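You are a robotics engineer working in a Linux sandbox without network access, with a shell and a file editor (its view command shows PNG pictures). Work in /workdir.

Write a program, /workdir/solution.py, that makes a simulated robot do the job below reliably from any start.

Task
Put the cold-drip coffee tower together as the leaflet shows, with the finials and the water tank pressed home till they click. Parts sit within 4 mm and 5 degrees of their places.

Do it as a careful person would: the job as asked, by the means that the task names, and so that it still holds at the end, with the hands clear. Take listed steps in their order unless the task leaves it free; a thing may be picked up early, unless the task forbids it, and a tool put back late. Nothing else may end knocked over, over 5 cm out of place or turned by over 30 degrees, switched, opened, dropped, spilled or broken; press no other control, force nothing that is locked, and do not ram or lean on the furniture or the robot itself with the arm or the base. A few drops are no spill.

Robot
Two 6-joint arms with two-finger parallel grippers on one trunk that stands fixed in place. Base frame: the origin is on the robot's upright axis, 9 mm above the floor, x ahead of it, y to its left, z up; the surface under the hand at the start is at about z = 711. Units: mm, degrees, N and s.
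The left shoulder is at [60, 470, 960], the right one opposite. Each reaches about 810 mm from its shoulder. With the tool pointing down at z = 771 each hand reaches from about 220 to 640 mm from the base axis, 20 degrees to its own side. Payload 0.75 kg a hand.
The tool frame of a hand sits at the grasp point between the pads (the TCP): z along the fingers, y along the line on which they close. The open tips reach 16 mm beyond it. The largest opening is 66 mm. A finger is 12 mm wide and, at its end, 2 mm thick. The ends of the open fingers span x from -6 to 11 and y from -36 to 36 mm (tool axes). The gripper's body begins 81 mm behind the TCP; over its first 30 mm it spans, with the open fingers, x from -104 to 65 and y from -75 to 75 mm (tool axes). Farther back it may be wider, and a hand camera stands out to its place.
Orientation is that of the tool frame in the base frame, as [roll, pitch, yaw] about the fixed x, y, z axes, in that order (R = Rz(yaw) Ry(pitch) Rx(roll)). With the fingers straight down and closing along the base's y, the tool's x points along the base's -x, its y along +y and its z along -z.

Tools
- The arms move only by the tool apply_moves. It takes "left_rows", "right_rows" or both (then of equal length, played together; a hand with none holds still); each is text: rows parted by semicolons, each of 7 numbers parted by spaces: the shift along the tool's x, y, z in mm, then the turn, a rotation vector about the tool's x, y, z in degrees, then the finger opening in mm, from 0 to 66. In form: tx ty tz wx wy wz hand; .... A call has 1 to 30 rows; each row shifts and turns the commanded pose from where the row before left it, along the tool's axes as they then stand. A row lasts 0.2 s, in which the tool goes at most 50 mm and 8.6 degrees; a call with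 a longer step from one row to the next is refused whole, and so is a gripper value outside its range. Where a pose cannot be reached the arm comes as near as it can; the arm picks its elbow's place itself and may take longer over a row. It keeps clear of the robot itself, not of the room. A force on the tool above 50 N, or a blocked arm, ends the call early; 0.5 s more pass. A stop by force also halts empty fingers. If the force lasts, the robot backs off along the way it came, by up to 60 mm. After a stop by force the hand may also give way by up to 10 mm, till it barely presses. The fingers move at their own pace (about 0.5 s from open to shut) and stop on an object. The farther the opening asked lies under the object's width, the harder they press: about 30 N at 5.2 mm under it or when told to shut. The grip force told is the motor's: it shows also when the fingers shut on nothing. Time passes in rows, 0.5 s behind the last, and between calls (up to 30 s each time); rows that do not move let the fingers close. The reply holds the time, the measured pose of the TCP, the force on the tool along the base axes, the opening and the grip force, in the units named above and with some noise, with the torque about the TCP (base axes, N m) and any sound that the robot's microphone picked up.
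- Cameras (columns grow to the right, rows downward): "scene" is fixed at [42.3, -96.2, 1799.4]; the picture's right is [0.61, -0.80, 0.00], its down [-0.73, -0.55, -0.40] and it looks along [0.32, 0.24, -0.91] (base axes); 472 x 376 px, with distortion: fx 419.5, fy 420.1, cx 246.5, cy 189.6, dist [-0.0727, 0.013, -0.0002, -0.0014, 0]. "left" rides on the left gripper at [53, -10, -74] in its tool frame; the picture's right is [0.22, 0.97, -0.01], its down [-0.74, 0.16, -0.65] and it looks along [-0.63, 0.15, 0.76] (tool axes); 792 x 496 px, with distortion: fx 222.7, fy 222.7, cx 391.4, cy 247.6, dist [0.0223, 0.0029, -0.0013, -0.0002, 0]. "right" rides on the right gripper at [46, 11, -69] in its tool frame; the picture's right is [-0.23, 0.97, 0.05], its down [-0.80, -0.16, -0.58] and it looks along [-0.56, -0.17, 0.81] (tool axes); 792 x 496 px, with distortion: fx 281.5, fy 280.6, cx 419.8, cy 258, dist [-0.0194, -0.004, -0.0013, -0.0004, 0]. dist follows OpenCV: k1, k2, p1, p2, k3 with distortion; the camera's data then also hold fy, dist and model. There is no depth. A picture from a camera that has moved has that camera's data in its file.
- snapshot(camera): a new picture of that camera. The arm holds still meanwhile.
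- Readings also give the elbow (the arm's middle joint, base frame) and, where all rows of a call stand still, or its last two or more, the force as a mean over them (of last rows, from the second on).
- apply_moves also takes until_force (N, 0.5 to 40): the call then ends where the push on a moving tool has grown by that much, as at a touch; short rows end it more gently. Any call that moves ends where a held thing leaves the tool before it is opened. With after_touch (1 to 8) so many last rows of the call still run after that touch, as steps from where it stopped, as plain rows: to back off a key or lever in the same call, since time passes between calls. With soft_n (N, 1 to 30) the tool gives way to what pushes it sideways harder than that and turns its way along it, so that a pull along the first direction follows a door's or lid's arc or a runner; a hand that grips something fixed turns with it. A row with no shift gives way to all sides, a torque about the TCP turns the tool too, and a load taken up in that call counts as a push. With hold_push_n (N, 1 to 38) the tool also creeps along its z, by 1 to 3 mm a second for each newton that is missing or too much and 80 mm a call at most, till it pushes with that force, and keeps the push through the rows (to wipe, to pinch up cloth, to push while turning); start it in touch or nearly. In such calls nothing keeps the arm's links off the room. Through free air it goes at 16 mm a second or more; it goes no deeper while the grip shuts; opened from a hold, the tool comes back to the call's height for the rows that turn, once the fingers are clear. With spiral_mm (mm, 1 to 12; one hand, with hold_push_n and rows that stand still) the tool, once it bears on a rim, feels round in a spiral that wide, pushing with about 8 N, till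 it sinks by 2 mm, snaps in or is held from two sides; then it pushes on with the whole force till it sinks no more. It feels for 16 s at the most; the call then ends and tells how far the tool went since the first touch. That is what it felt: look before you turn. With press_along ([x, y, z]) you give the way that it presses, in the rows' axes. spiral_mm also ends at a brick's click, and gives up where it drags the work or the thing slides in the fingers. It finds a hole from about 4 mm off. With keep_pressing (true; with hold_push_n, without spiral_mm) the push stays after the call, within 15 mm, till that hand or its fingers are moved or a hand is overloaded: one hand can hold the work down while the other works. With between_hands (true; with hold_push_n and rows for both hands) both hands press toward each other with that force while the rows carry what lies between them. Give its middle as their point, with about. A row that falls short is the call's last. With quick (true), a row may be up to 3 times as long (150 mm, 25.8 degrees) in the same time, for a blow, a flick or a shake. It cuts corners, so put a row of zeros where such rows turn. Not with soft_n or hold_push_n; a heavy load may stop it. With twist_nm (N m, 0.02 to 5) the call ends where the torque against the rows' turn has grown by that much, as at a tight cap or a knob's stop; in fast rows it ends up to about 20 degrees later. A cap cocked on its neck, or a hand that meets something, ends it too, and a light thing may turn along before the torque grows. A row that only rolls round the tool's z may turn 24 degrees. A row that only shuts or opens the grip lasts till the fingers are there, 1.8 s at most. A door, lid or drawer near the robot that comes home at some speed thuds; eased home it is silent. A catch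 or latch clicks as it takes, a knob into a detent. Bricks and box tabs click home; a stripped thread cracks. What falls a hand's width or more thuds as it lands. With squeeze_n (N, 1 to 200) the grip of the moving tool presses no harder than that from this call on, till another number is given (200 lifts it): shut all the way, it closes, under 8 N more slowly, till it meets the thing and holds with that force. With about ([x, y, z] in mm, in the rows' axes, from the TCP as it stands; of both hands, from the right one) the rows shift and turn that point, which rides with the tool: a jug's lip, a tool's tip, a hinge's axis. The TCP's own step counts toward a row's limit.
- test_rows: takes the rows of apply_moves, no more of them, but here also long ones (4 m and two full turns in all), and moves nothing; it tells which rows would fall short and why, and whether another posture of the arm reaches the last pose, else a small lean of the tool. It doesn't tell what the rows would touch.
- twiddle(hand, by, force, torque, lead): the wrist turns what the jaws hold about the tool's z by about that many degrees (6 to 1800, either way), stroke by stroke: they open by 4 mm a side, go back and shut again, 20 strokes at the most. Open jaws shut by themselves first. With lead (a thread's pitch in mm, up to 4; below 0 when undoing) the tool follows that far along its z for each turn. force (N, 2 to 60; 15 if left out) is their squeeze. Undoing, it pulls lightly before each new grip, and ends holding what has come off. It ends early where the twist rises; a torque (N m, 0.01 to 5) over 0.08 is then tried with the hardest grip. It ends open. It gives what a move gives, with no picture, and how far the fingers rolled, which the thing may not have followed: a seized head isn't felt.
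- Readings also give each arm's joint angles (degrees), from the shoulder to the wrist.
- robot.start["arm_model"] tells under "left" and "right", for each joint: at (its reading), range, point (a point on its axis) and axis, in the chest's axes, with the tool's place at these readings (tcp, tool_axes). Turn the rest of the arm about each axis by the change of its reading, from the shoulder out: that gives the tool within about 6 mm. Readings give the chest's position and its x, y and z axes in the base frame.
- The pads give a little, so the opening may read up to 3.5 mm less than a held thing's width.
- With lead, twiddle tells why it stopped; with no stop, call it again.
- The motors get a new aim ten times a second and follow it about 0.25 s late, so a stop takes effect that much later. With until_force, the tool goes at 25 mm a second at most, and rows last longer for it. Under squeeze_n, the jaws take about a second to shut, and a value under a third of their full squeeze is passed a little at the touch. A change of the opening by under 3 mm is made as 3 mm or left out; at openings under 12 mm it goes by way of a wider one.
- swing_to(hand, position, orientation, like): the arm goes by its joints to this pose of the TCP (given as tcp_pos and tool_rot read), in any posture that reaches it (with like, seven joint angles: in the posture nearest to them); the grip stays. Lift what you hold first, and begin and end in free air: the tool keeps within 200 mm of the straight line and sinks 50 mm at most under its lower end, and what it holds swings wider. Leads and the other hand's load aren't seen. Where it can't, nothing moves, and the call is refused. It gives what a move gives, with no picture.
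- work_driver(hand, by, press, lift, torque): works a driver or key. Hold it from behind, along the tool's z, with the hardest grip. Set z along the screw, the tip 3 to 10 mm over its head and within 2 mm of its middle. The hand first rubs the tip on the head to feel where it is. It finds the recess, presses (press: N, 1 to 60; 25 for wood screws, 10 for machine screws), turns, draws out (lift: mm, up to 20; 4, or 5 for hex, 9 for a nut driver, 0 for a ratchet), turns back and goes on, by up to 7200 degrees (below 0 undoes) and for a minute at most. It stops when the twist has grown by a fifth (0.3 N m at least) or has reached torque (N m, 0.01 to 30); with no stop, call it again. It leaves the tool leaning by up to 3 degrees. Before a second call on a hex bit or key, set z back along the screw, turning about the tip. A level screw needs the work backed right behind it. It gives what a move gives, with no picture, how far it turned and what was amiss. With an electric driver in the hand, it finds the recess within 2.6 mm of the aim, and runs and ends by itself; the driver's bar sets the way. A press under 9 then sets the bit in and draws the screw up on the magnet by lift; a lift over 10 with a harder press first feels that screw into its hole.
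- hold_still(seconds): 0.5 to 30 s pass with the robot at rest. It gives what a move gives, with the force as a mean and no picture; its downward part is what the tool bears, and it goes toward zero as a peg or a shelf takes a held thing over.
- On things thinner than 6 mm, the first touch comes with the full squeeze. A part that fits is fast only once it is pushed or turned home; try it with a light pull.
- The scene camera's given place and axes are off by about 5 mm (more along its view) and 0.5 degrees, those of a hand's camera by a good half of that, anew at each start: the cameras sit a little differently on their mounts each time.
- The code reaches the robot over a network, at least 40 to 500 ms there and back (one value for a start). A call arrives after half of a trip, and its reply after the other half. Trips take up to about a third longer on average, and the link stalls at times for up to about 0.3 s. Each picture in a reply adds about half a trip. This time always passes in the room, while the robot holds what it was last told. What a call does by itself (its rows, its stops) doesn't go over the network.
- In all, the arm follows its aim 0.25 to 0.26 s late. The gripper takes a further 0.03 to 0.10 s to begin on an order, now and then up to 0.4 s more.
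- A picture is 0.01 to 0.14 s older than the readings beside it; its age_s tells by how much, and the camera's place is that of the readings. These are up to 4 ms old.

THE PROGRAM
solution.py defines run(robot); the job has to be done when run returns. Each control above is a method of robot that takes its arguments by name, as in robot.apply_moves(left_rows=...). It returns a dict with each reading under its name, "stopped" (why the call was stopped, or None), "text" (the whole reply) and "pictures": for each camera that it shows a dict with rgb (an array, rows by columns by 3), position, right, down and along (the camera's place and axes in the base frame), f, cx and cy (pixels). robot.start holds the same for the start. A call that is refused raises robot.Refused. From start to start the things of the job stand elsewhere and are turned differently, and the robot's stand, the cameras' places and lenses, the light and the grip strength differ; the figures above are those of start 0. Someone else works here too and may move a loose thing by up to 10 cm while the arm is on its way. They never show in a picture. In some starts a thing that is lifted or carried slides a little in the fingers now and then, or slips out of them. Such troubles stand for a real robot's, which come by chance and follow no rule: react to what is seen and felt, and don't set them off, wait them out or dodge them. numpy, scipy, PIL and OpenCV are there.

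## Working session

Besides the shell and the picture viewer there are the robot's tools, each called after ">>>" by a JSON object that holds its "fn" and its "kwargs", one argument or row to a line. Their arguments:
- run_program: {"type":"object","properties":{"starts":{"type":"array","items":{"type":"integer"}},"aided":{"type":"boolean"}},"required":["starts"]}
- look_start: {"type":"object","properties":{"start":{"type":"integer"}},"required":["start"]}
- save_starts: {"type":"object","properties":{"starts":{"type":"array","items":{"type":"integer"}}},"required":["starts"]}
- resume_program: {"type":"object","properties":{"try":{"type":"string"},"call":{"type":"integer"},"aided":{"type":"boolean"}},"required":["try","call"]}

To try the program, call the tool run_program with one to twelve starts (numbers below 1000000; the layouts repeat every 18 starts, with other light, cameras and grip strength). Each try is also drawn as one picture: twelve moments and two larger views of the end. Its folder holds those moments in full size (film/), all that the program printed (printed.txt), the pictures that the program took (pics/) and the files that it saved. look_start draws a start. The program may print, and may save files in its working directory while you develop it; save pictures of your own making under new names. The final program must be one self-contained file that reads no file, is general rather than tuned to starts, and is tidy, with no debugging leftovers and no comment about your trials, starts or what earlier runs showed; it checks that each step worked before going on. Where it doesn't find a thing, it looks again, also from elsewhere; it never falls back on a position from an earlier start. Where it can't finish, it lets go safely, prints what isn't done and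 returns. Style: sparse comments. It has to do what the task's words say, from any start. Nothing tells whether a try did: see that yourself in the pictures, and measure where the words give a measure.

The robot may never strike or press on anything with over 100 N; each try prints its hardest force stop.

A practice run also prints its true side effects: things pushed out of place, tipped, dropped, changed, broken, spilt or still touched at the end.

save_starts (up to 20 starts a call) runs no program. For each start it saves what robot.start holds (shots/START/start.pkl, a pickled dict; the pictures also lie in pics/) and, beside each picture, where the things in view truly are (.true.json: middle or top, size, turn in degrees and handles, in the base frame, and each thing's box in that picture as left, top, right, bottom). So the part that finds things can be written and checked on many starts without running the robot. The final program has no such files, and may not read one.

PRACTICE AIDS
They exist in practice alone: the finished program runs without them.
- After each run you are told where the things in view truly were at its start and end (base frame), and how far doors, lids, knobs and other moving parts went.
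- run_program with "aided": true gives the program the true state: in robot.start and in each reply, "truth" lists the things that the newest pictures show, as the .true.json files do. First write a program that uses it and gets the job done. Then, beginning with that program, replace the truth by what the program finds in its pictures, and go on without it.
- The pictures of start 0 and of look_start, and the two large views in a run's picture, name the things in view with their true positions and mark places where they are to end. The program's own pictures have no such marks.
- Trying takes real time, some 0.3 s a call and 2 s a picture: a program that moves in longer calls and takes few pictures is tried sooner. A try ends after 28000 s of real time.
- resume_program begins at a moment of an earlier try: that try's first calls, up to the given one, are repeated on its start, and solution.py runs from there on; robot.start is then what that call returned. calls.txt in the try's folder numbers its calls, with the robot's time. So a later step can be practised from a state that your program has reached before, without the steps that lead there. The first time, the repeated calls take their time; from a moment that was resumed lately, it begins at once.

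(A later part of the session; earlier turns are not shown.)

>>> {"fn": "run_program", "kwargs": {
  "starts": [158,162,163,164,165,166,167,168,169,170,171,172]
}}

```text
start 158: the program ran to its end; ended at 1281 s after 1005 calls; force stops 0; side effects: none; picture: runs/046_start158/film.png
truly, at the start (base frame, mm): tower base middle [338.0, -3.0, 727.0], turned -94.0 degrees; cork coaster middle [255.0, -364.0, 720.0], turned -103.0 degrees; coffee beaker middle [209.0, 366.0, 751.0], turned -159.0 degrees; long tower post middle [442.0, 290.0, 801.0], turned -83.0 degrees; short tower post middle [361.0, 186.0, 781.0], turned -80.0 degrees; long tower post middle [449.0, 237.0, 801.0], turned -83.0 degrees; short tower post middle [368.0, 236.0, 781.0], turned -87.0 degrees; long tower post middle [456.0, 183.0, 801.0], turned -83.0 degrees; short tower post middle [353.0, 279.0, 781.0], turned -83.0 degrees; filter shelf middle [430.0, -167.0, 719.0], turned -93.0 degrees; valve shelf middle [248.0, -169.0, 719.0], turned -83.0 degrees; grounds cup middle [232.0, 278.0, 748.0], turned 166.0 degrees; steel sieve middle [529.0, 355.0, 736.0], turned 125.0 degrees; drip spreader middle [588.0, -181.0, 723.0], turned 172.0 degrees; drip valve middle [255.0, 164.0, 739.0], turned -55.0 degrees; tank lid middle [585.0, -331.0, 728.0], turned 156.0 degrees
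truly, at the end (base frame, mm): tower base middle [338.0, -3.0, 727.0], turned -94.0 degrees; cork coaster middle [338.0, -2.0, 743.0], turned -167.0 degrees; long tower post middle [309.0, 55.0, 799.0], turned 144.0 degrees; short tower post middle [402.0, -7.0, 913.0], turned -159.0 degrees; long tower post middle [302.0, -56.0, 799.0], turned 154.0 degrees; short tower post middle [302.0, -56.0, 913.0], turned 148.0 degrees; long tower post middle [402.0, -7.0, 799.0], turned -177.0 degrees; short tower post middle [309.0, 55.0, 913.0], turned 169.0 degrees; filter shelf middle [353.0, -4.0, 851.0], turned -94.0 degrees; valve shelf middle [329.0, -16.0, 952.0], turned 147.0 degrees; grounds cup middle [337.0, -3.0, 871.0], turned -93.0 degrees; drip spreader middle [336.0, -3.0, 908.0], turned -162.0 degrees; drip valve middle [338.0, -2.0, 955.0], turned 61.0 degrees; tank lid middle [337.0, -2.0, 1062.0], turned -117.0 degrees; brass finial middle [302.0, -56.0, 967.0], turned -6.0 degrees; brass finial middle [402.0, -7.0, 967.0], turned 21.0 degrees
Looking afresh for the filter shelf, which has slipped from the fingers.
Looking afresh for the filter shelf.
Looking afresh for the tank, which has slipped from the fingers.
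[] cpu 187 mem 276

start 162: the simulator could not run this start; take another

start 163: the simulator could not run this start; take another

start 164: the program ran to its end; ended at 826 s after 495 calls; force stops 0; side effects: none; picture: runs/046_start164/film.png
truly, at the start (base frame, mm): tower base middle [342.0, -107.0, 736.0], turned -114.0 degrees; cork coaster middle [350.0, -455.0, 729.0], turned -115.0 degrees; coffee beaker middle [542.0, -144.0, 760.0], turned -135.0 degrees; long tower post middle [519.0, 162.0, 809.0], turned -99.0 degrees; short tower post middle [414.0, 72.0, 789.0], turned -99.0 degrees; long tower post middle [511.0, 110.0, 809.0], turned -99.0 degrees; short tower post middle [411.0, 114.0, 789.0], turned -95.0 degrees; long tower post middle [503.0, 58.0, 809.0], turned -99.0 degrees; short tower post middle [429.0, 163.0, 789.0], turned -110.0 degrees; filter shelf middle [375.0, -315.0, 728.0], turned 93.0 degrees; valve shelf middle [232.0, -321.0, 728.0], turned -98.0 degrees; grounds cup middle [286.0, 51.0, 757.0], turned 33.0 degrees; steel sieve middle [301.0, 231.0, 745.0], turned 113.0 degrees; drip spreader middle [212.0, -490.0, 732.0], turned -4.0 degrees; drip valve middle [441.0, 218.0, 748.0], turned -79.0 degrees; tank lid middle [538.0, -516.0, 738.0], turned 111.0 degrees
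truly, at the end (base frame, mm): tower base middle [342.0, -107.0, 736.0], turned -114.0 degrees; cork coaster middle [343.0, -107.0, 752.0], turned -65.0 degrees; coffee beaker middle [343.0, -106.0, 794.0], turned -65.0 degrees; long tower post middle [336.0, -45.0, 807.0], turned -139.0 degrees; short tower post middle [414.0, 72.0, 789.0], turned -99.0 degrees; long tower post middle [291.0, -144.0, 807.0], turned -169.0 degrees; short tower post middle [411.0, 114.0, 789.0], turned -95.0 degrees; long tower post middle [399.0, -134.0, 807.0], turned -55.0 degrees; short tower post middle [429.0, 163.0, 789.0], turned -110.0 degrees; filter shelf middle [329.0, -116.0, 857.0], turned 125.0 degrees; valve shelf middle [232.0, -321.0, 728.0], turned -98.0 degrees; grounds cup middle [475.0, -320.0, 757.0], turned -12.0 degrees; steel sieve middle [301.0, 231.0, 745.0], turned 113.0 degrees; drip spreader middle [212.0, -490.0, 732.0], turned -4.0 degrees; drip valve middle [441.0, 218.0, 748.0], turned -79.0 degrees; tank lid middle [538.0, -516.0, 738.0], turned 111.0 degrees
6 the cup does not go into its place
['a cup is not in place', 'a sieve is not in place'] cpu 207 mem 339

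start 165: the simulator could not run this start; take another

start 166: the simulator could not run this start; take another

start 167: the simulator could not run this start; take another

start 168: the simulator could not run this start; take another

start 169: the simulator could not run this start; take another

start 170: the simulator could not run this start; take another

start 171: the simulator could not run this start; take another

start 172: the program ran to its end; ended at 1328 s after 943 calls; force stops 0; side effects: none; picture: runs/046_start172/film.png
truly, at the start (base frame, mm): tower base middle [322.0, 41.0, 737.0], turned -108.0 degrees; cork coaster middle [214.0, -389.0, 731.0], turned -49.0 degrees; coffee beaker middle [300.0, 367.0, 760.0], turned 161.0 degrees; long tower post middle [482.0, 275.0, 807.0], turned -92.0 degrees; short tower post middle [396.0, 192.0, 788.0], turned -88.0 degrees; long tower post middle [481.0, 224.0, 807.0], turned -92.0 degrees; short tower post middle [399.0, 243.0, 788.0], turned -96.0 degrees; long tower post middle [479.0, 174.0, 807.0], turned -92.0 degrees; short tower post middle [392.0, 277.0, 788.0], turned -92.0 degrees; filter shelf middle [403.0, -156.0, 730.0], turned -104.0 degrees; valve shelf middle [242.0, -152.0, 730.0], turned -64.0 degrees; grounds cup middle [626.0, 268.0, 757.0], turned 106.0 degrees; steel sieve middle [537.0, -58.0, 746.0], turned 126.0 degrees; drip spreader middle [476.0, -420.0, 733.0], turned 19.0 degrees; drip valve middle [294.0, 236.0, 748.0], turned 131.0 degrees; tank lid middle [362.0, -438.0, 738.0], turned 124.0 degrees
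truly, at the end (base frame, mm): tower base middle [323.0, 41.0, 737.0], turned -109.0 degrees; cork coaster middle [323.0, 42.0, 752.0], turned -127.0 degrees; long tower post middle [311.0, 100.0, 805.0], turned -123.0 degrees; short tower post middle [380.0, 22.0, 911.0], turned -152.0 degrees; long tower post middle [278.0, 1.0, 805.0], turned 144.0 degrees; short tower post middle [278.0, 1.0, 911.0], turned 141.0 degrees; long tower post middle [380.0, 22.0, 805.0], turned -171.0 degrees; short tower post middle [311.0, 101.0, 911.0], turned 160.0 degrees; filter shelf middle [312.0, 31.0, 853.0], turned 131.0 degrees; valve shelf middle [312.0, 31.0, 947.0], turned 132.0 degrees; grounds cup middle [323.0, 41.0, 872.0], turned 74.0 degrees; drip spreader middle [323.0, 41.0, 906.0], turned 120.0 degrees; drip valve middle [324.0, 41.0, 950.0], turned -142.0 degrees; tank lid middle [324.0, 41.0, 1050.0], turned 76.0 degrees; brass finial middle [278.0, 1.0, 961.0], turned 51.0 degrees; brass finial middle [311.0, 101.0, 961.0], turned -117.0 degrees
[] cpu 165 mem 280
```

```bash
cd /workdir; ls runs/046_start164; tail -80 runs/046_start164/log.txt
```

```text
calls.txt
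film
film.png
log.txt
obs.pkl
pics
printed.txt
rec.pkl
s0.pkl
s1.pkl
s2.pkl
s3.pkl
s4.pkl
s5.pkl
s6.pkl
solution.py
429/528   obs cup 0.99 tower 1.00 
429/528   to seat
434/528     searched 0.82 0.80
434/528     searched 0.41 0.42
434/528   obs cup 0.41 tower 0.82 BAD
434/528     searched 0.82 0.82
434/528     searched 0.43 0.42
434/528   obs cup 0.43 tower 0.82 BAD
434/528     searched 0.82 0.81
434/528     searched 0.43 0.43
434/528   obs cup 0.43 tower 0.82 BAD
434/528   LOST cup [ 351.4 -108.6  928.8] right
439/528   refound [ 2.3 -0.1 -1.6  0.3  0.7 -0.3]
439/528   obs cup 1.00 tower 1.00 
439/528   to seat
444/528     searched 0.81 0.80
444/528     searched 0.42 0.42
444/528   obs cup 0.42 tower 0.81 BAD
444/528     searched 0.81 0.81
444/528     searched 0.44 0.44
444/528   obs cup 0.44 tower 0.81 BAD
444/528     searched 0.81 0.80
444/528     searched 0.44 0.44
444/528   obs cup 0.44 tower 0.81 BAD
444/528   LOST cup [ 351.4 -108.6  928.7] right
449/528   refound [ 2.3 -0.1 -1.7  0.4  0.8 -0.3]
449/528   obs cup 0.97 tower 1.00 
449/528   to seat
454/528     searched 0.81 0.81
454/528     searched 0.40 0.40
454/528   obs cup 0.40 tower 0.81 BAD
454/528     searched 0.81 0.81
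454/528     searched 0.41 0.41
454/528   obs cup 0.41 tower 0.81 BAD
454/528     searched 0.81 0.80
454/528     searched 0.41 0.41
454/528   obs cup 0.41 tower 0.81 BAD
454/528   LOST cup [ 351.4 -108.6  928.7] right
459/528   refound [ 2.1 -0.1 -1.5  0.3  0.7 -0.3]
459/528   obs cup 0.93 tower 1.00 
459/528   to seat
464/528     searched 0.84 0.82
464/528     searched 0.37 0.37
464/528   obs cup 0.37 tower 0.84 BAD
464/528     searched 0.84 0.82
464/528     searched 0.36 0.35
464/528   obs cup 0.36 tower 0.84 BAD
464/528     searched 0.84 0.81
464/528     searched 0.36 0.36
464/528   obs cup 0.36 tower 0.84 BAD
464/528   LOST cup [ 351.3 -108.7  928.6] right
469/528   refound [ 2.2 -0.1 -1.7  0.3  0.7 -0.3]
469/528   obs cup 1.03 tower 1.00 
469/528   to seat
474/528     searched 0.82 0.81
474/528     searched 0.40 0.40
474/528   obs cup 0.40 tower 0.82 BAD
474/528     searched 0.82 0.82
474/528     searched 0.41 0.41
474/528   obs cup 0.41 tower 0.82 BAD
474/528     searched 0.82 0.83
474/528     searched 0.41 0.41
474/528   obs cup 0.41 tower 0.82 BAD
474/528   LOST cup [ 351.3 -108.6  928.6] right
479/528   refound [ 1.8 -0.1 -1.6  0.3  0.3 -0.3]
479/528   obs cup 1.01 tower 1.00 
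479/528 TROUBLE the cup does not go into its place
480/804   to ('RELAY', array([ 485. , -320. ,  723.2]), np.float64(1.0))
484/804   obs cup 1.20 tower 1.00 
484/804   in hand [ 2.  -0.2 -1.1  0.3  0.4 -0.4]
485/811     glide [-0.5 -0.4  0.4 -0.1 -0.1  0.1] [ 0.5  1.  -0.1] 
486/811   obs cup 1.27 tower 1.00 
486/811   in hand [ 2.  -0.2 -1.1  0.4  0.4 -0.4]
487/813       inch [-0.6 -0.3 -5. ] step 2.5 owed -0.9 [-3.2 -1.2  1.1] 
488/814       inch [ 0.5 -1.4 -3.8] step 2.5 owed 1.3 [1.2 0.7 0.3] 
489/815       inch [ 0.2 -0.2 -1.3] step 2.2 owed 0.6 [ 1.4  0.5 -0.1] 
490/817       inch [-0.3  0.5  0.3] step 1.6 owed 0.4 [ 1.   1.4 -0.2] 
490/817   at 0 [ 0.3 -0.5 -0.3  0.2  0.1  0. ]
492/820     glide [ 1.5  0.1  1.  -0.  -0.4 -0.2] [-0.3 -0.1 -2.8] 
494/823     glide [ 0.4  0.1 -0.6  0.   0.   0. ] [ 0.4 -0.2 -2.4] 
```

```bash
cd /workdir; wc -l src/*
```

```text
   138 src/a_geom.py
   269 src/b_shapes.py
   113 src/c_view.py
   123 src/d_arm.py
   289 src/e_world.py
   315 src/f_find.py
   422 src/g_plan.py
   791 src/h_job.py
  2460 total
```

```bash
cd /workdir; cat src/h_job.py | sed -n 1,420p
```

```text
# ---------------------------------------------------------------- looking and moving

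# Hand poses that together see the whole mat, for the right arm: (bearing, distance, tilt, roll, swerve).
SURVEY = [(0, 280, -15, 0, 0), (-20, 220, -15, -50, 0), (-20, 340, -15, -80, 0), (-20, 460, -15, -80, 0),
          (0, 460, -15, -80, 0), (15, 470, 0, 0, 0), (50, 460, 15, -40, 0), (40, 220, 15, -40, 0), (50, 280, 15, -40, 0),
          (60, 400, -15, 40, 0), (62, 400, 35, 20, -25), (44, 410, 35, 60, 25)]
# More of them for a mat that lies far to one side: for the arm on that side, and for the other.
OUTWARD = [(-65, 300, -15, -20, 0), (-60, 440, -15, -60, 0), (-40, 420, -15, -20, 0)]
ACROSS = [(50, 520, 30, 30, 0), (64, 560, 45, 0, 0)]

# Stages of a search: how far off to look, how far off to expect the thing, how far inside the mat, least likeness.
SEARCHES = [(1, 150, (20, 40), 0.26), (110, 150, (-20, 20), 0.26), (190, 300, (20, 40), 0.22),
            (190, 300, (20, 40), 0.18), (190, 300, (-10, 40), 0.18)]
SWEEPS = [(1500, 1500, (20, 40), 0.16)] * 3 + [(1500, 1500, (0, 0), 0.1)] * 3

# How much of a part's outline usually matches edges, and the share of that which counts as seen.
USUAL_MATCH = defaultdict(lambda: 0.6, coaster=0.5, beaker=0.38, cup=0.4, finial=0.42, valve=0.45, tank=0.27)
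LEAST_MATCH = defaultdict(lambda: 0.5, beaker=0.37, tank=0.45, lid=0.4)


def log(*a):
    pass


def shown(pose, goal):
    return (gap(goal, pose) / [1, 1, 1, DEG, DEG, DEG]).round(1)


class Lost(Exception):
    """Raised with a thing that is not where it should be."""


def spread_over(world):
    """Places on the table between the things that lie on it."""
    cells = grid((215, 800), (-905, 905), 15).reshape(-1, 3)
    middles = [world.middle(thing)[:2] for thing in world.things]
    return cells[Delaunay(middles).find_simplex(cells[:, :2]) >= 0]


class Rig:
    """The two arms with their cameras, and what they know of the table."""

    def __init__(self, robot):
        self.robot = robot
        self.arms = {side: Arm(robot, side) for side in HANDS}
        self.world = World(self.arms)
        self.rng = np.random.default_rng(0)
        self.base = self.region = self.mat = None
        self.sweeps = 0

    def tower(self):
        return [thing for thing in self.world.things if thing.built]

    def missing(self):
        return list((Counter(ORDER + list(FIXTURES)) - Counter(thing.kind for thing in self.world.things)).elements())

    def held(self, side):
        return next((thing for thing in self.world.things if thing.hand == side), None)

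    def load(self, side):
        thing = self.held(side)
        return thing and (thing.shape, self.world.local(thing))

    def look(self, side):
        reply = self.robot.snapshot(camera=side)
        self.arms[side].listen(reply)
        return self.world.view(side, reply["pictures"][side])

    def survey(self):
        # The scene camera is aimed at about the middle of the mat.
        along, eye = camera_pose(self.robot.start["pictures"]["scene"])[:3, 2:].T
        views, y = [], eye[1] + along[1] / along[2] * (self.world.table - eye[2])
        for arm in self.arms.values():
            arm.swing(HOME)
        for side, arm in self.arms.items():
            sign, aside = (DEG, -y) if side == "right" else (-DEG, y)
            for angle, distance, tilt, roll, swerve in OUTWARD * int(aside > 280) + SURVEY + ACROSS * int(aside < -280):
                at = SHOULDER[side] + rot_z(sign * angle)[:, 0] * distance - 5 * UP
                arm.swing(joints(side, frame(tool_rot(sign * (angle + swerve), tilt * DEG, sign * roll), at)))
                arm.rest()
                views.append(self.look(side))
            arm.swing(HOME)
        self.take_in(views, y)

    def take_in(self, views, y):
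        world = self.world
        if len(calibrate(world, views, y, self.rng)) < 2:
            raise Trouble("the base is not in sight")
        self.base = world.things[0]
        self.base.built = True
        for view in views:
            world.aim(view)
        balance(world, self.base, views)
        y = world.pose(self.base)[1, 3]
        self.region = (170, 800), (y - 610, y + 610)
        self.take_stock([kind for kind in ORDER if kind != "tank"], views, self.region, 0.3, False)
        world.fit(views, world.things)
        self.take_stock(["leaflet"], views, ((520, 800), (y - 250, y + 250)), 0.25, False)
        self.take_stock([kind for kind in self.missing() if kind in FIXTURES], views, self.region, 0.25, False)
        for least, any_way in ((0.25, False), (0.25, True), (0.2, True)):
            self.take_stock(self.missing(), views, self.region, least, any_way)
        world.fit(views, [thing for thing in world.things if thing.kind in SHAPES])
        world.commit()
        self.mat = spread_over(world)
        for rack, post in itertools.product(world.all("short rack"), world.all("short post")):
            peg = apply(inverse(world.pose(rack)) @ world.pose(post), PEG.cloud * world.scale) / world.scale
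            rack.shape.cloud = np.vstack([rack.shape.cloud, peg[rack.shape.outside(peg) < 0]])
        log("missing", self.missing(), "scale", world.scale, "table", world.table)

    def take_stock(self, kinds, views, region, least, any_way):
        world, found = self.world, []
        for kind, pose in identify(world, kinds, views, region, self.rng, least, any_way):
            found.append(world.add(kind))
            settle(world, found[-1], pose)
            claim(world, found[-1], views)
        return found

    def match(self, views, group, others, cov):
        """Fits a group of things from where they should be, and from where a search puts them if that is much better."""
        world = self.world

        def fit():
            for view in views:
                view.slack = np.zeros(6)
            found = world.fit(views, group + others)
            shares, counts = np.array([found[thing] for thing in group]).T
            return shares / [USUAL_MATCH[thing.kind] for thing in group] @ counts / max(counts.sum(), 20)

        start = world.x
        quality, kept = fit(), (world.x, world.posterior)
        if quality < 0.85:
            world.x = start
            world.search(views, group, cov, self.rng)
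            searched = fit()
            log("    searched %.2f %.2f" % (quality, searched))
            if searched > quality + 0.1:
                return searched
            world.x, world.posterior = kept
        return quality

    def observe(self, views, thing, tower=()):
        """Refines the belief from new pictures, if they show the thing about where it should be."""
        world, tower = self.world, [part for part in tower if part is not thing]
        standing = self.match(views, tower, [], world.cov) if tower else 1
        if standing < LEAST_MATCH["base"]:
            log("  obs tower %.2f BAD" % standing)
            world.revert()
            raise Lost(self.base)
        quality = self.match(views, [thing], tower, world.posterior if tower else world.cov)
        log("  obs %s %.2f tower %.2f" % (thing.kind, quality, standing), "BAD" * bool(quality < LEAST_MATCH[thing.kind]))
        if quality < LEAST_MATCH[thing.kind]:
            world.revert()
            return False
        world.commit()
        return True

    def strays(self, views):
        """The things that these views should show clearly, and don't."""
        things = [thing for thing in self.world.things
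                  if not (thing.hand or thing.vouched or thing.built and thing is not self.base)]
        found = self.world.support(views, things, 3)
        log("   near", *["%s %.2f/%d" % (t.kind, s / c, c) for t, s, c in zip(things, *found) if c > 20 and s < 0.3 * c])
        return [thing for thing, support, count in zip(things, *found)
                if count > 15 + thing.shape.extent / 2 and support < 0.14 * count]

    def confirm(self, thing, side):
        """Checks that what the hand sees of a loose part and its neighbours is where it was, and measures the part afresh."""
        world, views = self.world, [self.look(side)]
        if len(Outline(world, *views, [thing]).uv) >= 20:
            world.loosen(thing.index, resting_doubt(world, thing, world.pose(thing)) * 0.8)
            if not self.observe(views, thing):
                raise Lost(thing)
        for stray in self.strays(views):
            raise Lost(stray)

    def looks_at(self, target, steep):
        views = []
        for side in HANDS:
            if norm((target - SHOULDER[side])[:2]) < 800 and self.watch(side, target, steep=steep):
                self.arms[side].rest()
                views.append(self.look(side))
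        return views

    def searches(self, track):
        """Looks along a track, then farther and farther off. Yields the views, their region and the least likeness."""
        views, track = [], np.reshape(track, (-1, 3))[:, :2].clip(*np.transpose(self.region))
        spots = np.vstack([thinned(track, int(norm(track[-1] - track[0]) / 150) + 1), [PLATE_EDGE, track[0, 1]],
                           grid((220, 760), np.add(self.region[1], 110), 170).reshape(-1, 3)[:, :2]])
        off, done = cKDTree(track).query(spots)[0], -1
        for near, reach, rim, least in SEARCHES + SWEEPS * (self.sweeps < 12):
            self.sweeps += near > 1000
            for spot in spots[(off > done) & (off <= near)]:
                views += self.looks_at(np.r_[spot, self.world.table], 60)
            box, done = np.c_[track.min(0) - reach, track.max(0) + reach], near
            yield views, box.clip(*np.add(self.region, np.outer(rim, [1, -1])).T[..., None]), least

    def examine(self, thing, views):
        """Settles from close views which way a thing lies, and tells whether it is there at all."""
        world, usual = self.world, USUAL_MATCH[thing.kind]

        def fit(pose):
            world.revert()
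            settle(world, thing, pose)
            share, count = world.fit(views, [thing])[thing]
            odds = (1 if lies_flat(world, thing, pose) else 0.85) * (0.75 if thing.shape.clear and pose[2, 2] < -0.9 else 1)
            sunk = max(0, world.table - world.cloud(thing)[:, 2].min())
            return (share - usual / 3) * count * odds / (1 + (sunk / 6) ** 2), share / usual

        poses = [world.pose(thing)] + rivals(world, thing, views, self.rng)
        fits = [fit(pose) for pose in poses]
        log("  examined", thing.kind, *["%d:%.0f/%.2f" % (arccos(p[2, 2]) / DEG, *f[:2]) for f, p in sorted(zip(fits, poses), key=lambda e: -e[0][0])[:8]])
        score, quality = fit(poses[fits.index(max(fits))])
        if quality > min(0.55, LEAST_MATCH[thing.kind] + 0.1) and score > 12:
            world.commit()
            return True
        world.revert()
        return False

    def seek(self, kind, track):
        """Finds a thing that is missing, and with it any others that prove to have moved."""
        world = self.world
        for views, region, least in self.searches(track):
            strays = [thing for thing in self.strays(views) if not thing.built]
            world.things = [thing for thing in world.things if thing not in strays]
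            found = self.take_stock([kind] + [thing.kind for thing in strays], views, region, least, True)
            for thing in found + strays:
                thing.vouched = True
                if thing in found and thing.kind in SHAPES:
                    close = [view for steep in (60, 30) for view in self.looks_at(world.middle(thing), steep)]
                    views += close
                    if not self.examine(thing, close or views):
                        world.doubted.append((thing.kind, world.middle(thing)))
                        world.things.remove(thing)
                elif thing in strays and thing.kind != kind and thing.kind in self.missing():
                    world.things.append(thing)
                log("  stray" if thing in strays else "  found" if thing in world.things else "  false", thing.kind, world.middle(thing) - world.table * UP, world.pose(thing)[:3, 2])
            sought = next((thing for thing in world.all(kind) if thing in found), None)
            if sought or kind in FIXTURES:
                return sought
        return None

    def seek_tower(self):
        world, tower = self.world, self.tower()
        for views, region, least in self.searches(world.pose(self.base)[:3, 3]):
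            rest = world.things = [thing for thing in world.things if not thing.built]
            found = self.take_stock(["base"], views, region, least, False)
            world.things = tower + [thing for thing in rest if thing not in found]
            if found:
                old, fits = world.pose(self.base), []
                for angle in np.radians(np.arange(-60, 60, 3)):
                    pose = frame(rot_z(angle) @ old[:3, :3], np.r_[world.pose(found[0])[:2, 3], old[2, 3]])
                    world.carry(tower, pose @ np.linalg.inv(world.pose(self.base)))
                    fits.append((world.support(views, tower, 1.5)[0].sum(), angle, pose))
                world.carry(tower, max(fits)[2] @ np.linalg.inv(world.pose(self.base)))
                world.jolt(tower, doubt(3, 0.1, 0.02, 3))
                log("  found tower", world.pose(self.base)[:3, 3], max(fits)[1] / DEG)
                if self.match(views, tower, [], world.cov) > LEAST_MATCH["base"]:
                    world.commit()
                    self.base.vouched = True
                    return
                world.revert()
        raise Trouble("the tower is nowhere in sight")

    def travel(self, side, goal):
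        """Swings an arm to a posture, round whatever is in the way."""
        arm, world, barred = self.arms[side], self.world, []
        room = Room(world, side, other_arm=[self.arms[other(side)].q])
        while np.abs(goal - arm.q).max() > 4 * DEG:
            if len(barred) > 3:
                raise Trouble("the %s arm is blocked" % side)
            world.loosen(ARM_STATES[side][:9], [0.06 * DEG] * 6 + [0.5] * 3)
            for q in room.route(arm.q, goal, arm.width, self.load(side), barred, self.rng):
                arm.swing(q)
                if self.held(side):
                    self.feel(self.held(side))
                if np.abs(q - arm.q).max() > 4 * DEG:
                    log("  swing STOP", arm.stopped, (q - arm.q) / DEG)
                    barred.append(q)
                    break

    def hover(self, side, station):
        self.travel(other(side), HOME)
        self.travel(side, self.world.joints(side, station.above, station.q))

    def feel(self, thing):
        """Checks by the grip's width that a part is between the fingers."""
        if not max(SHUT, thing.grasp.width - 5.5) < self.arms[thing.grasp.side].width < thing.grasp.width + 4.5:
            log("  WIDTH", self.arms[thing.grasp.side].width)
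            thing.failed += [thing.grasp] * (not thing.hand)
            raise Lost(thing)
        thing.felt_at = self.world.middle(thing)

    def watch(self, side, target, planned=(), steep=30):
        q = viewpoint(self.world, side, target, [self.arms[other(side)].q, *planned], steep, self.load(side))
        if q is not None:
            with contextlib.suppress(Trouble):
                self.travel(side, q)
                return True
        return False

    def glide(self, side, goal, step):
        """Takes the tool to a pose, easing out; on a way down it is over the goal before it arrives."""
        arm, world = self.arms[side], self.world
        start, path = world.tool(side), [arm.q]
        move = gap(start, goal)
        count = int(norm(move * [1, 1, 1, 150, 150, 150]) / step * 1.4) + 1
        haste = np.array([1.4, 1.4, 1, 1.4, 1.4, 1.4])
        for share in np.sin(np.arange(1, count + 1) / count * np.pi / 2) ** 1.3:
            path.append(world.joints(side, nudged(start, move * np.minimum(1, share * haste)), path[-1]))
        arm.follow(path[1:], keep=0.9)
        log("    glide", shown(world.tool(side), goal), arm.force, arm.stopped or "")

    def inch(self, side, wanted, way, stride, firm=False):
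        """Steps along a way, correcting what is off it, till the wanted shift is made or something resists."""
        arm, pushes, owed = self.arms[side], [1.0], 0.0
        while wanted() @ way > 0.7 and len(pushes) < 40:
            ahead = wanted() @ way
            step, off = min(ahead + 0.3, np.clip(ahead / 2, 2.2, stride)), wanted() - ahead * way
            # On a level way the hand rises off whatever it comes to bear on.
            if abs(way[2]) < 0.5 and arm.force[2] > 10:
                off[2] = 1.3
            arm.shift(step * way + off * max(0, 1 - 0.7 * firm / (norm(off) + 1e-6)))
            owed = 0.7 * max(owed, 0) + step - ahead + wanted() @ way
            rise = -arm.force @ way - np.median(pushes)
            pushes.append(-arm.force @ way)
            log("      inch", wanted().round(1), "step %.1f owed %.1f" % (step, owed), arm.force, arm.stopped or "")
            if arm.stopped or owed > 4 + firm or (rise > 3 + 3 * firm and owed > 0.8 and len(pushes) > 2):
                return False
        return True


# ---------------------------------------------------------------- the job

# Where each part goes: (what carries it, height of its foot on that, how deep it slides in or on).
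SEATS = {"coaster": ("base", 21.8, 3), "beaker": ("base", 33.8, 0), "long post": ("base", 6.8, 15.3),
         "filter shelf": ("base", 127.7, 32.5), "cup": ("filter shelf", -8, 18), "sieve": ("cup", 22, 44),
         "spreader": ("cup", 60.3, 6), "short post": ("long post", 131.2, 22), "valve shelf": ("base", 226.4, 22),
         "finial": ("short post", 98, 12), "valve": ("valve shelf", -16, 26), "tank": ("valve", 33.5, 14),
         "lid": ("tank", 82, 5)}
CLICKS = ("finial", "tank")
TOLERANCES = defaultdict(lambda: 3, beaker=1.8, finial=5, tank=5)
ATTEMPTS, PECKS, HARDEST_PUSH = 14, 8, 38

Seat = namedtuple("Seat", "host offset depth")


def facing(thing, pose, like):
    """The one of a part's equivalent poses that is turned most like another."""
    rot = pose[:3, :3].T @ like[:3, :3]
    angle = np.arctan2(rot[1, 0] - rot[0, 1], rot[0, 0] + rot[1, 1])
    return pose @ frame(rot_z(angle if thing.kind in GRIPS else angle - wrap(angle, 2 * np.pi / 3)))


class Builder(Rig):
    def seat_pose(self, seat):
        if not seat.host:
            return seat.offset
        spin = rot_z(bearing(self.world.pose(self.base)[:3, 0]))
        return frame(spin, apply(self.world.pose(seat.host), seat.offset * self.world.scale))

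    def offset(self, thing, seat):
        pose = self.world.pose(thing)
        return gap(facing(thing, self.seat_pose(seat), pose), pose)

    def sits(self, thing, seat, within):
        off = self.offset(thing, seat)
        return max(norm(off[:2]), off[2], norm(off[3:]) / (1.4 * DEG)) < within

    def choose(self, kind):
        """The loose part of a kind that is nearest to the base, and the free seat farthest from its side."""
        world = self.world
        host, height, depth = SEATS[kind]
        offsets = CORNERS if kind == "long post" else [np.zeros(3)]
        seats = [Seat(thing, offset + height * UP, depth * world.scale) for thing in world.all(host) for offset in offsets]
        seats = [seat for seat in seats
                 if all(norm(self.offset(thing, seat)[:2]) > 20 for thing in world.all(kind) if thing.built)]
        thing = min((thing for thing in world.all(kind) if not thing.built),
                    key=lambda thing: (not thing.hand, world.pose(thing)[2, 2] < 0.9,
                                       norm(gap(world.pose(thing), world.pose(self.base))[:2])))
        shoulder = SHOULDER[thing.hand or HANDS[bool(world.pose(thing)[1, 3] < 0)]]
        return thing, max(seats, key=lambda seat: norm(self.seat_pose(seat)[:3, 3] - shoulder))

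    def search_hand(self, thing, views):
        """A held part's likeliest pose in the hand, however far it has slid or turned between the fingers."""
        world, tips = self.world, frame(None, 10 * UP)
        tool, best = world.tool(thing.hand), [world.local(thing)]
        for blur, shift, tilt in ((5, 14, 0.3), (3, 4, 0.08), (1.5, 1.2, 0.025)):
            poses = np.array([tool @ tips @ frame(rot_y(tilt * t), [shift * x, 0, shift * z]) @ inverse(tips) @ local
                              for local, (x, z, t) in zip(itertools.cycle(best), self.rng.normal(size=(4000, 3)))])
            best = inverse(tool) @ poses[np.argsort(-rate(world, thing.shape, poses[:, :3, :3], poses[:, :3, 3], views, blur))[:30]]
        return best[0]

    def follow_slide(self, thing, views):
        """A part that has slid along its own sides still half fits where it was. Takes a far better pose if there is one."""
        world, kept = self.world, (thing.anchor, self.world.mean.copy(), self.world.cov.copy())
        before, count = world.fit(views, [thing])[thing]
        world.revert()
        if before < 0.9 * USUAL_MATCH[thing.kind] and count > 100:
            was = world.middle(thing)
            world.put(thing, self.search_hand(thing, views), doubt(1.5, 1.5, 2, 2), hand=thing.hand)
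            share, seen = world.fit(views, [thing])[thing]
            if share > 1.2 * before and seen > 0.85 * count and norm(world.middle(thing) - was) > 3:
                log("  SLID", thing.kind, world.middle(thing) - was, "%.2f %.2f" % (before, share))
                world.commit()
            else:
                thing.anchor, world.mean, world.cov = kept
                world.revert()

    def sight(self, thing, eyes, slide, tower=()):
        """Measures how a part sits in the hand, allowing for it to have slid and turned between the fingertips."""
        self.feel(thing)
        views = [self.look(eye) for eye in eyes]
        for shift, tilt in ((slide, 2.5 * slide), (4, 10), (4, 20)):
            self.world.jolt([thing], np.r_[shift, slide / 3, shift, np.radians([tilt / 3, tilt, tilt / 3])], 10 * UP)
            if self.observe(views, thing, tower):
                self.follow_slide(thing, views)
                log("  in hand", shown(self.world.local(thing), inverse(thing.grasp.pose)))
                return
```

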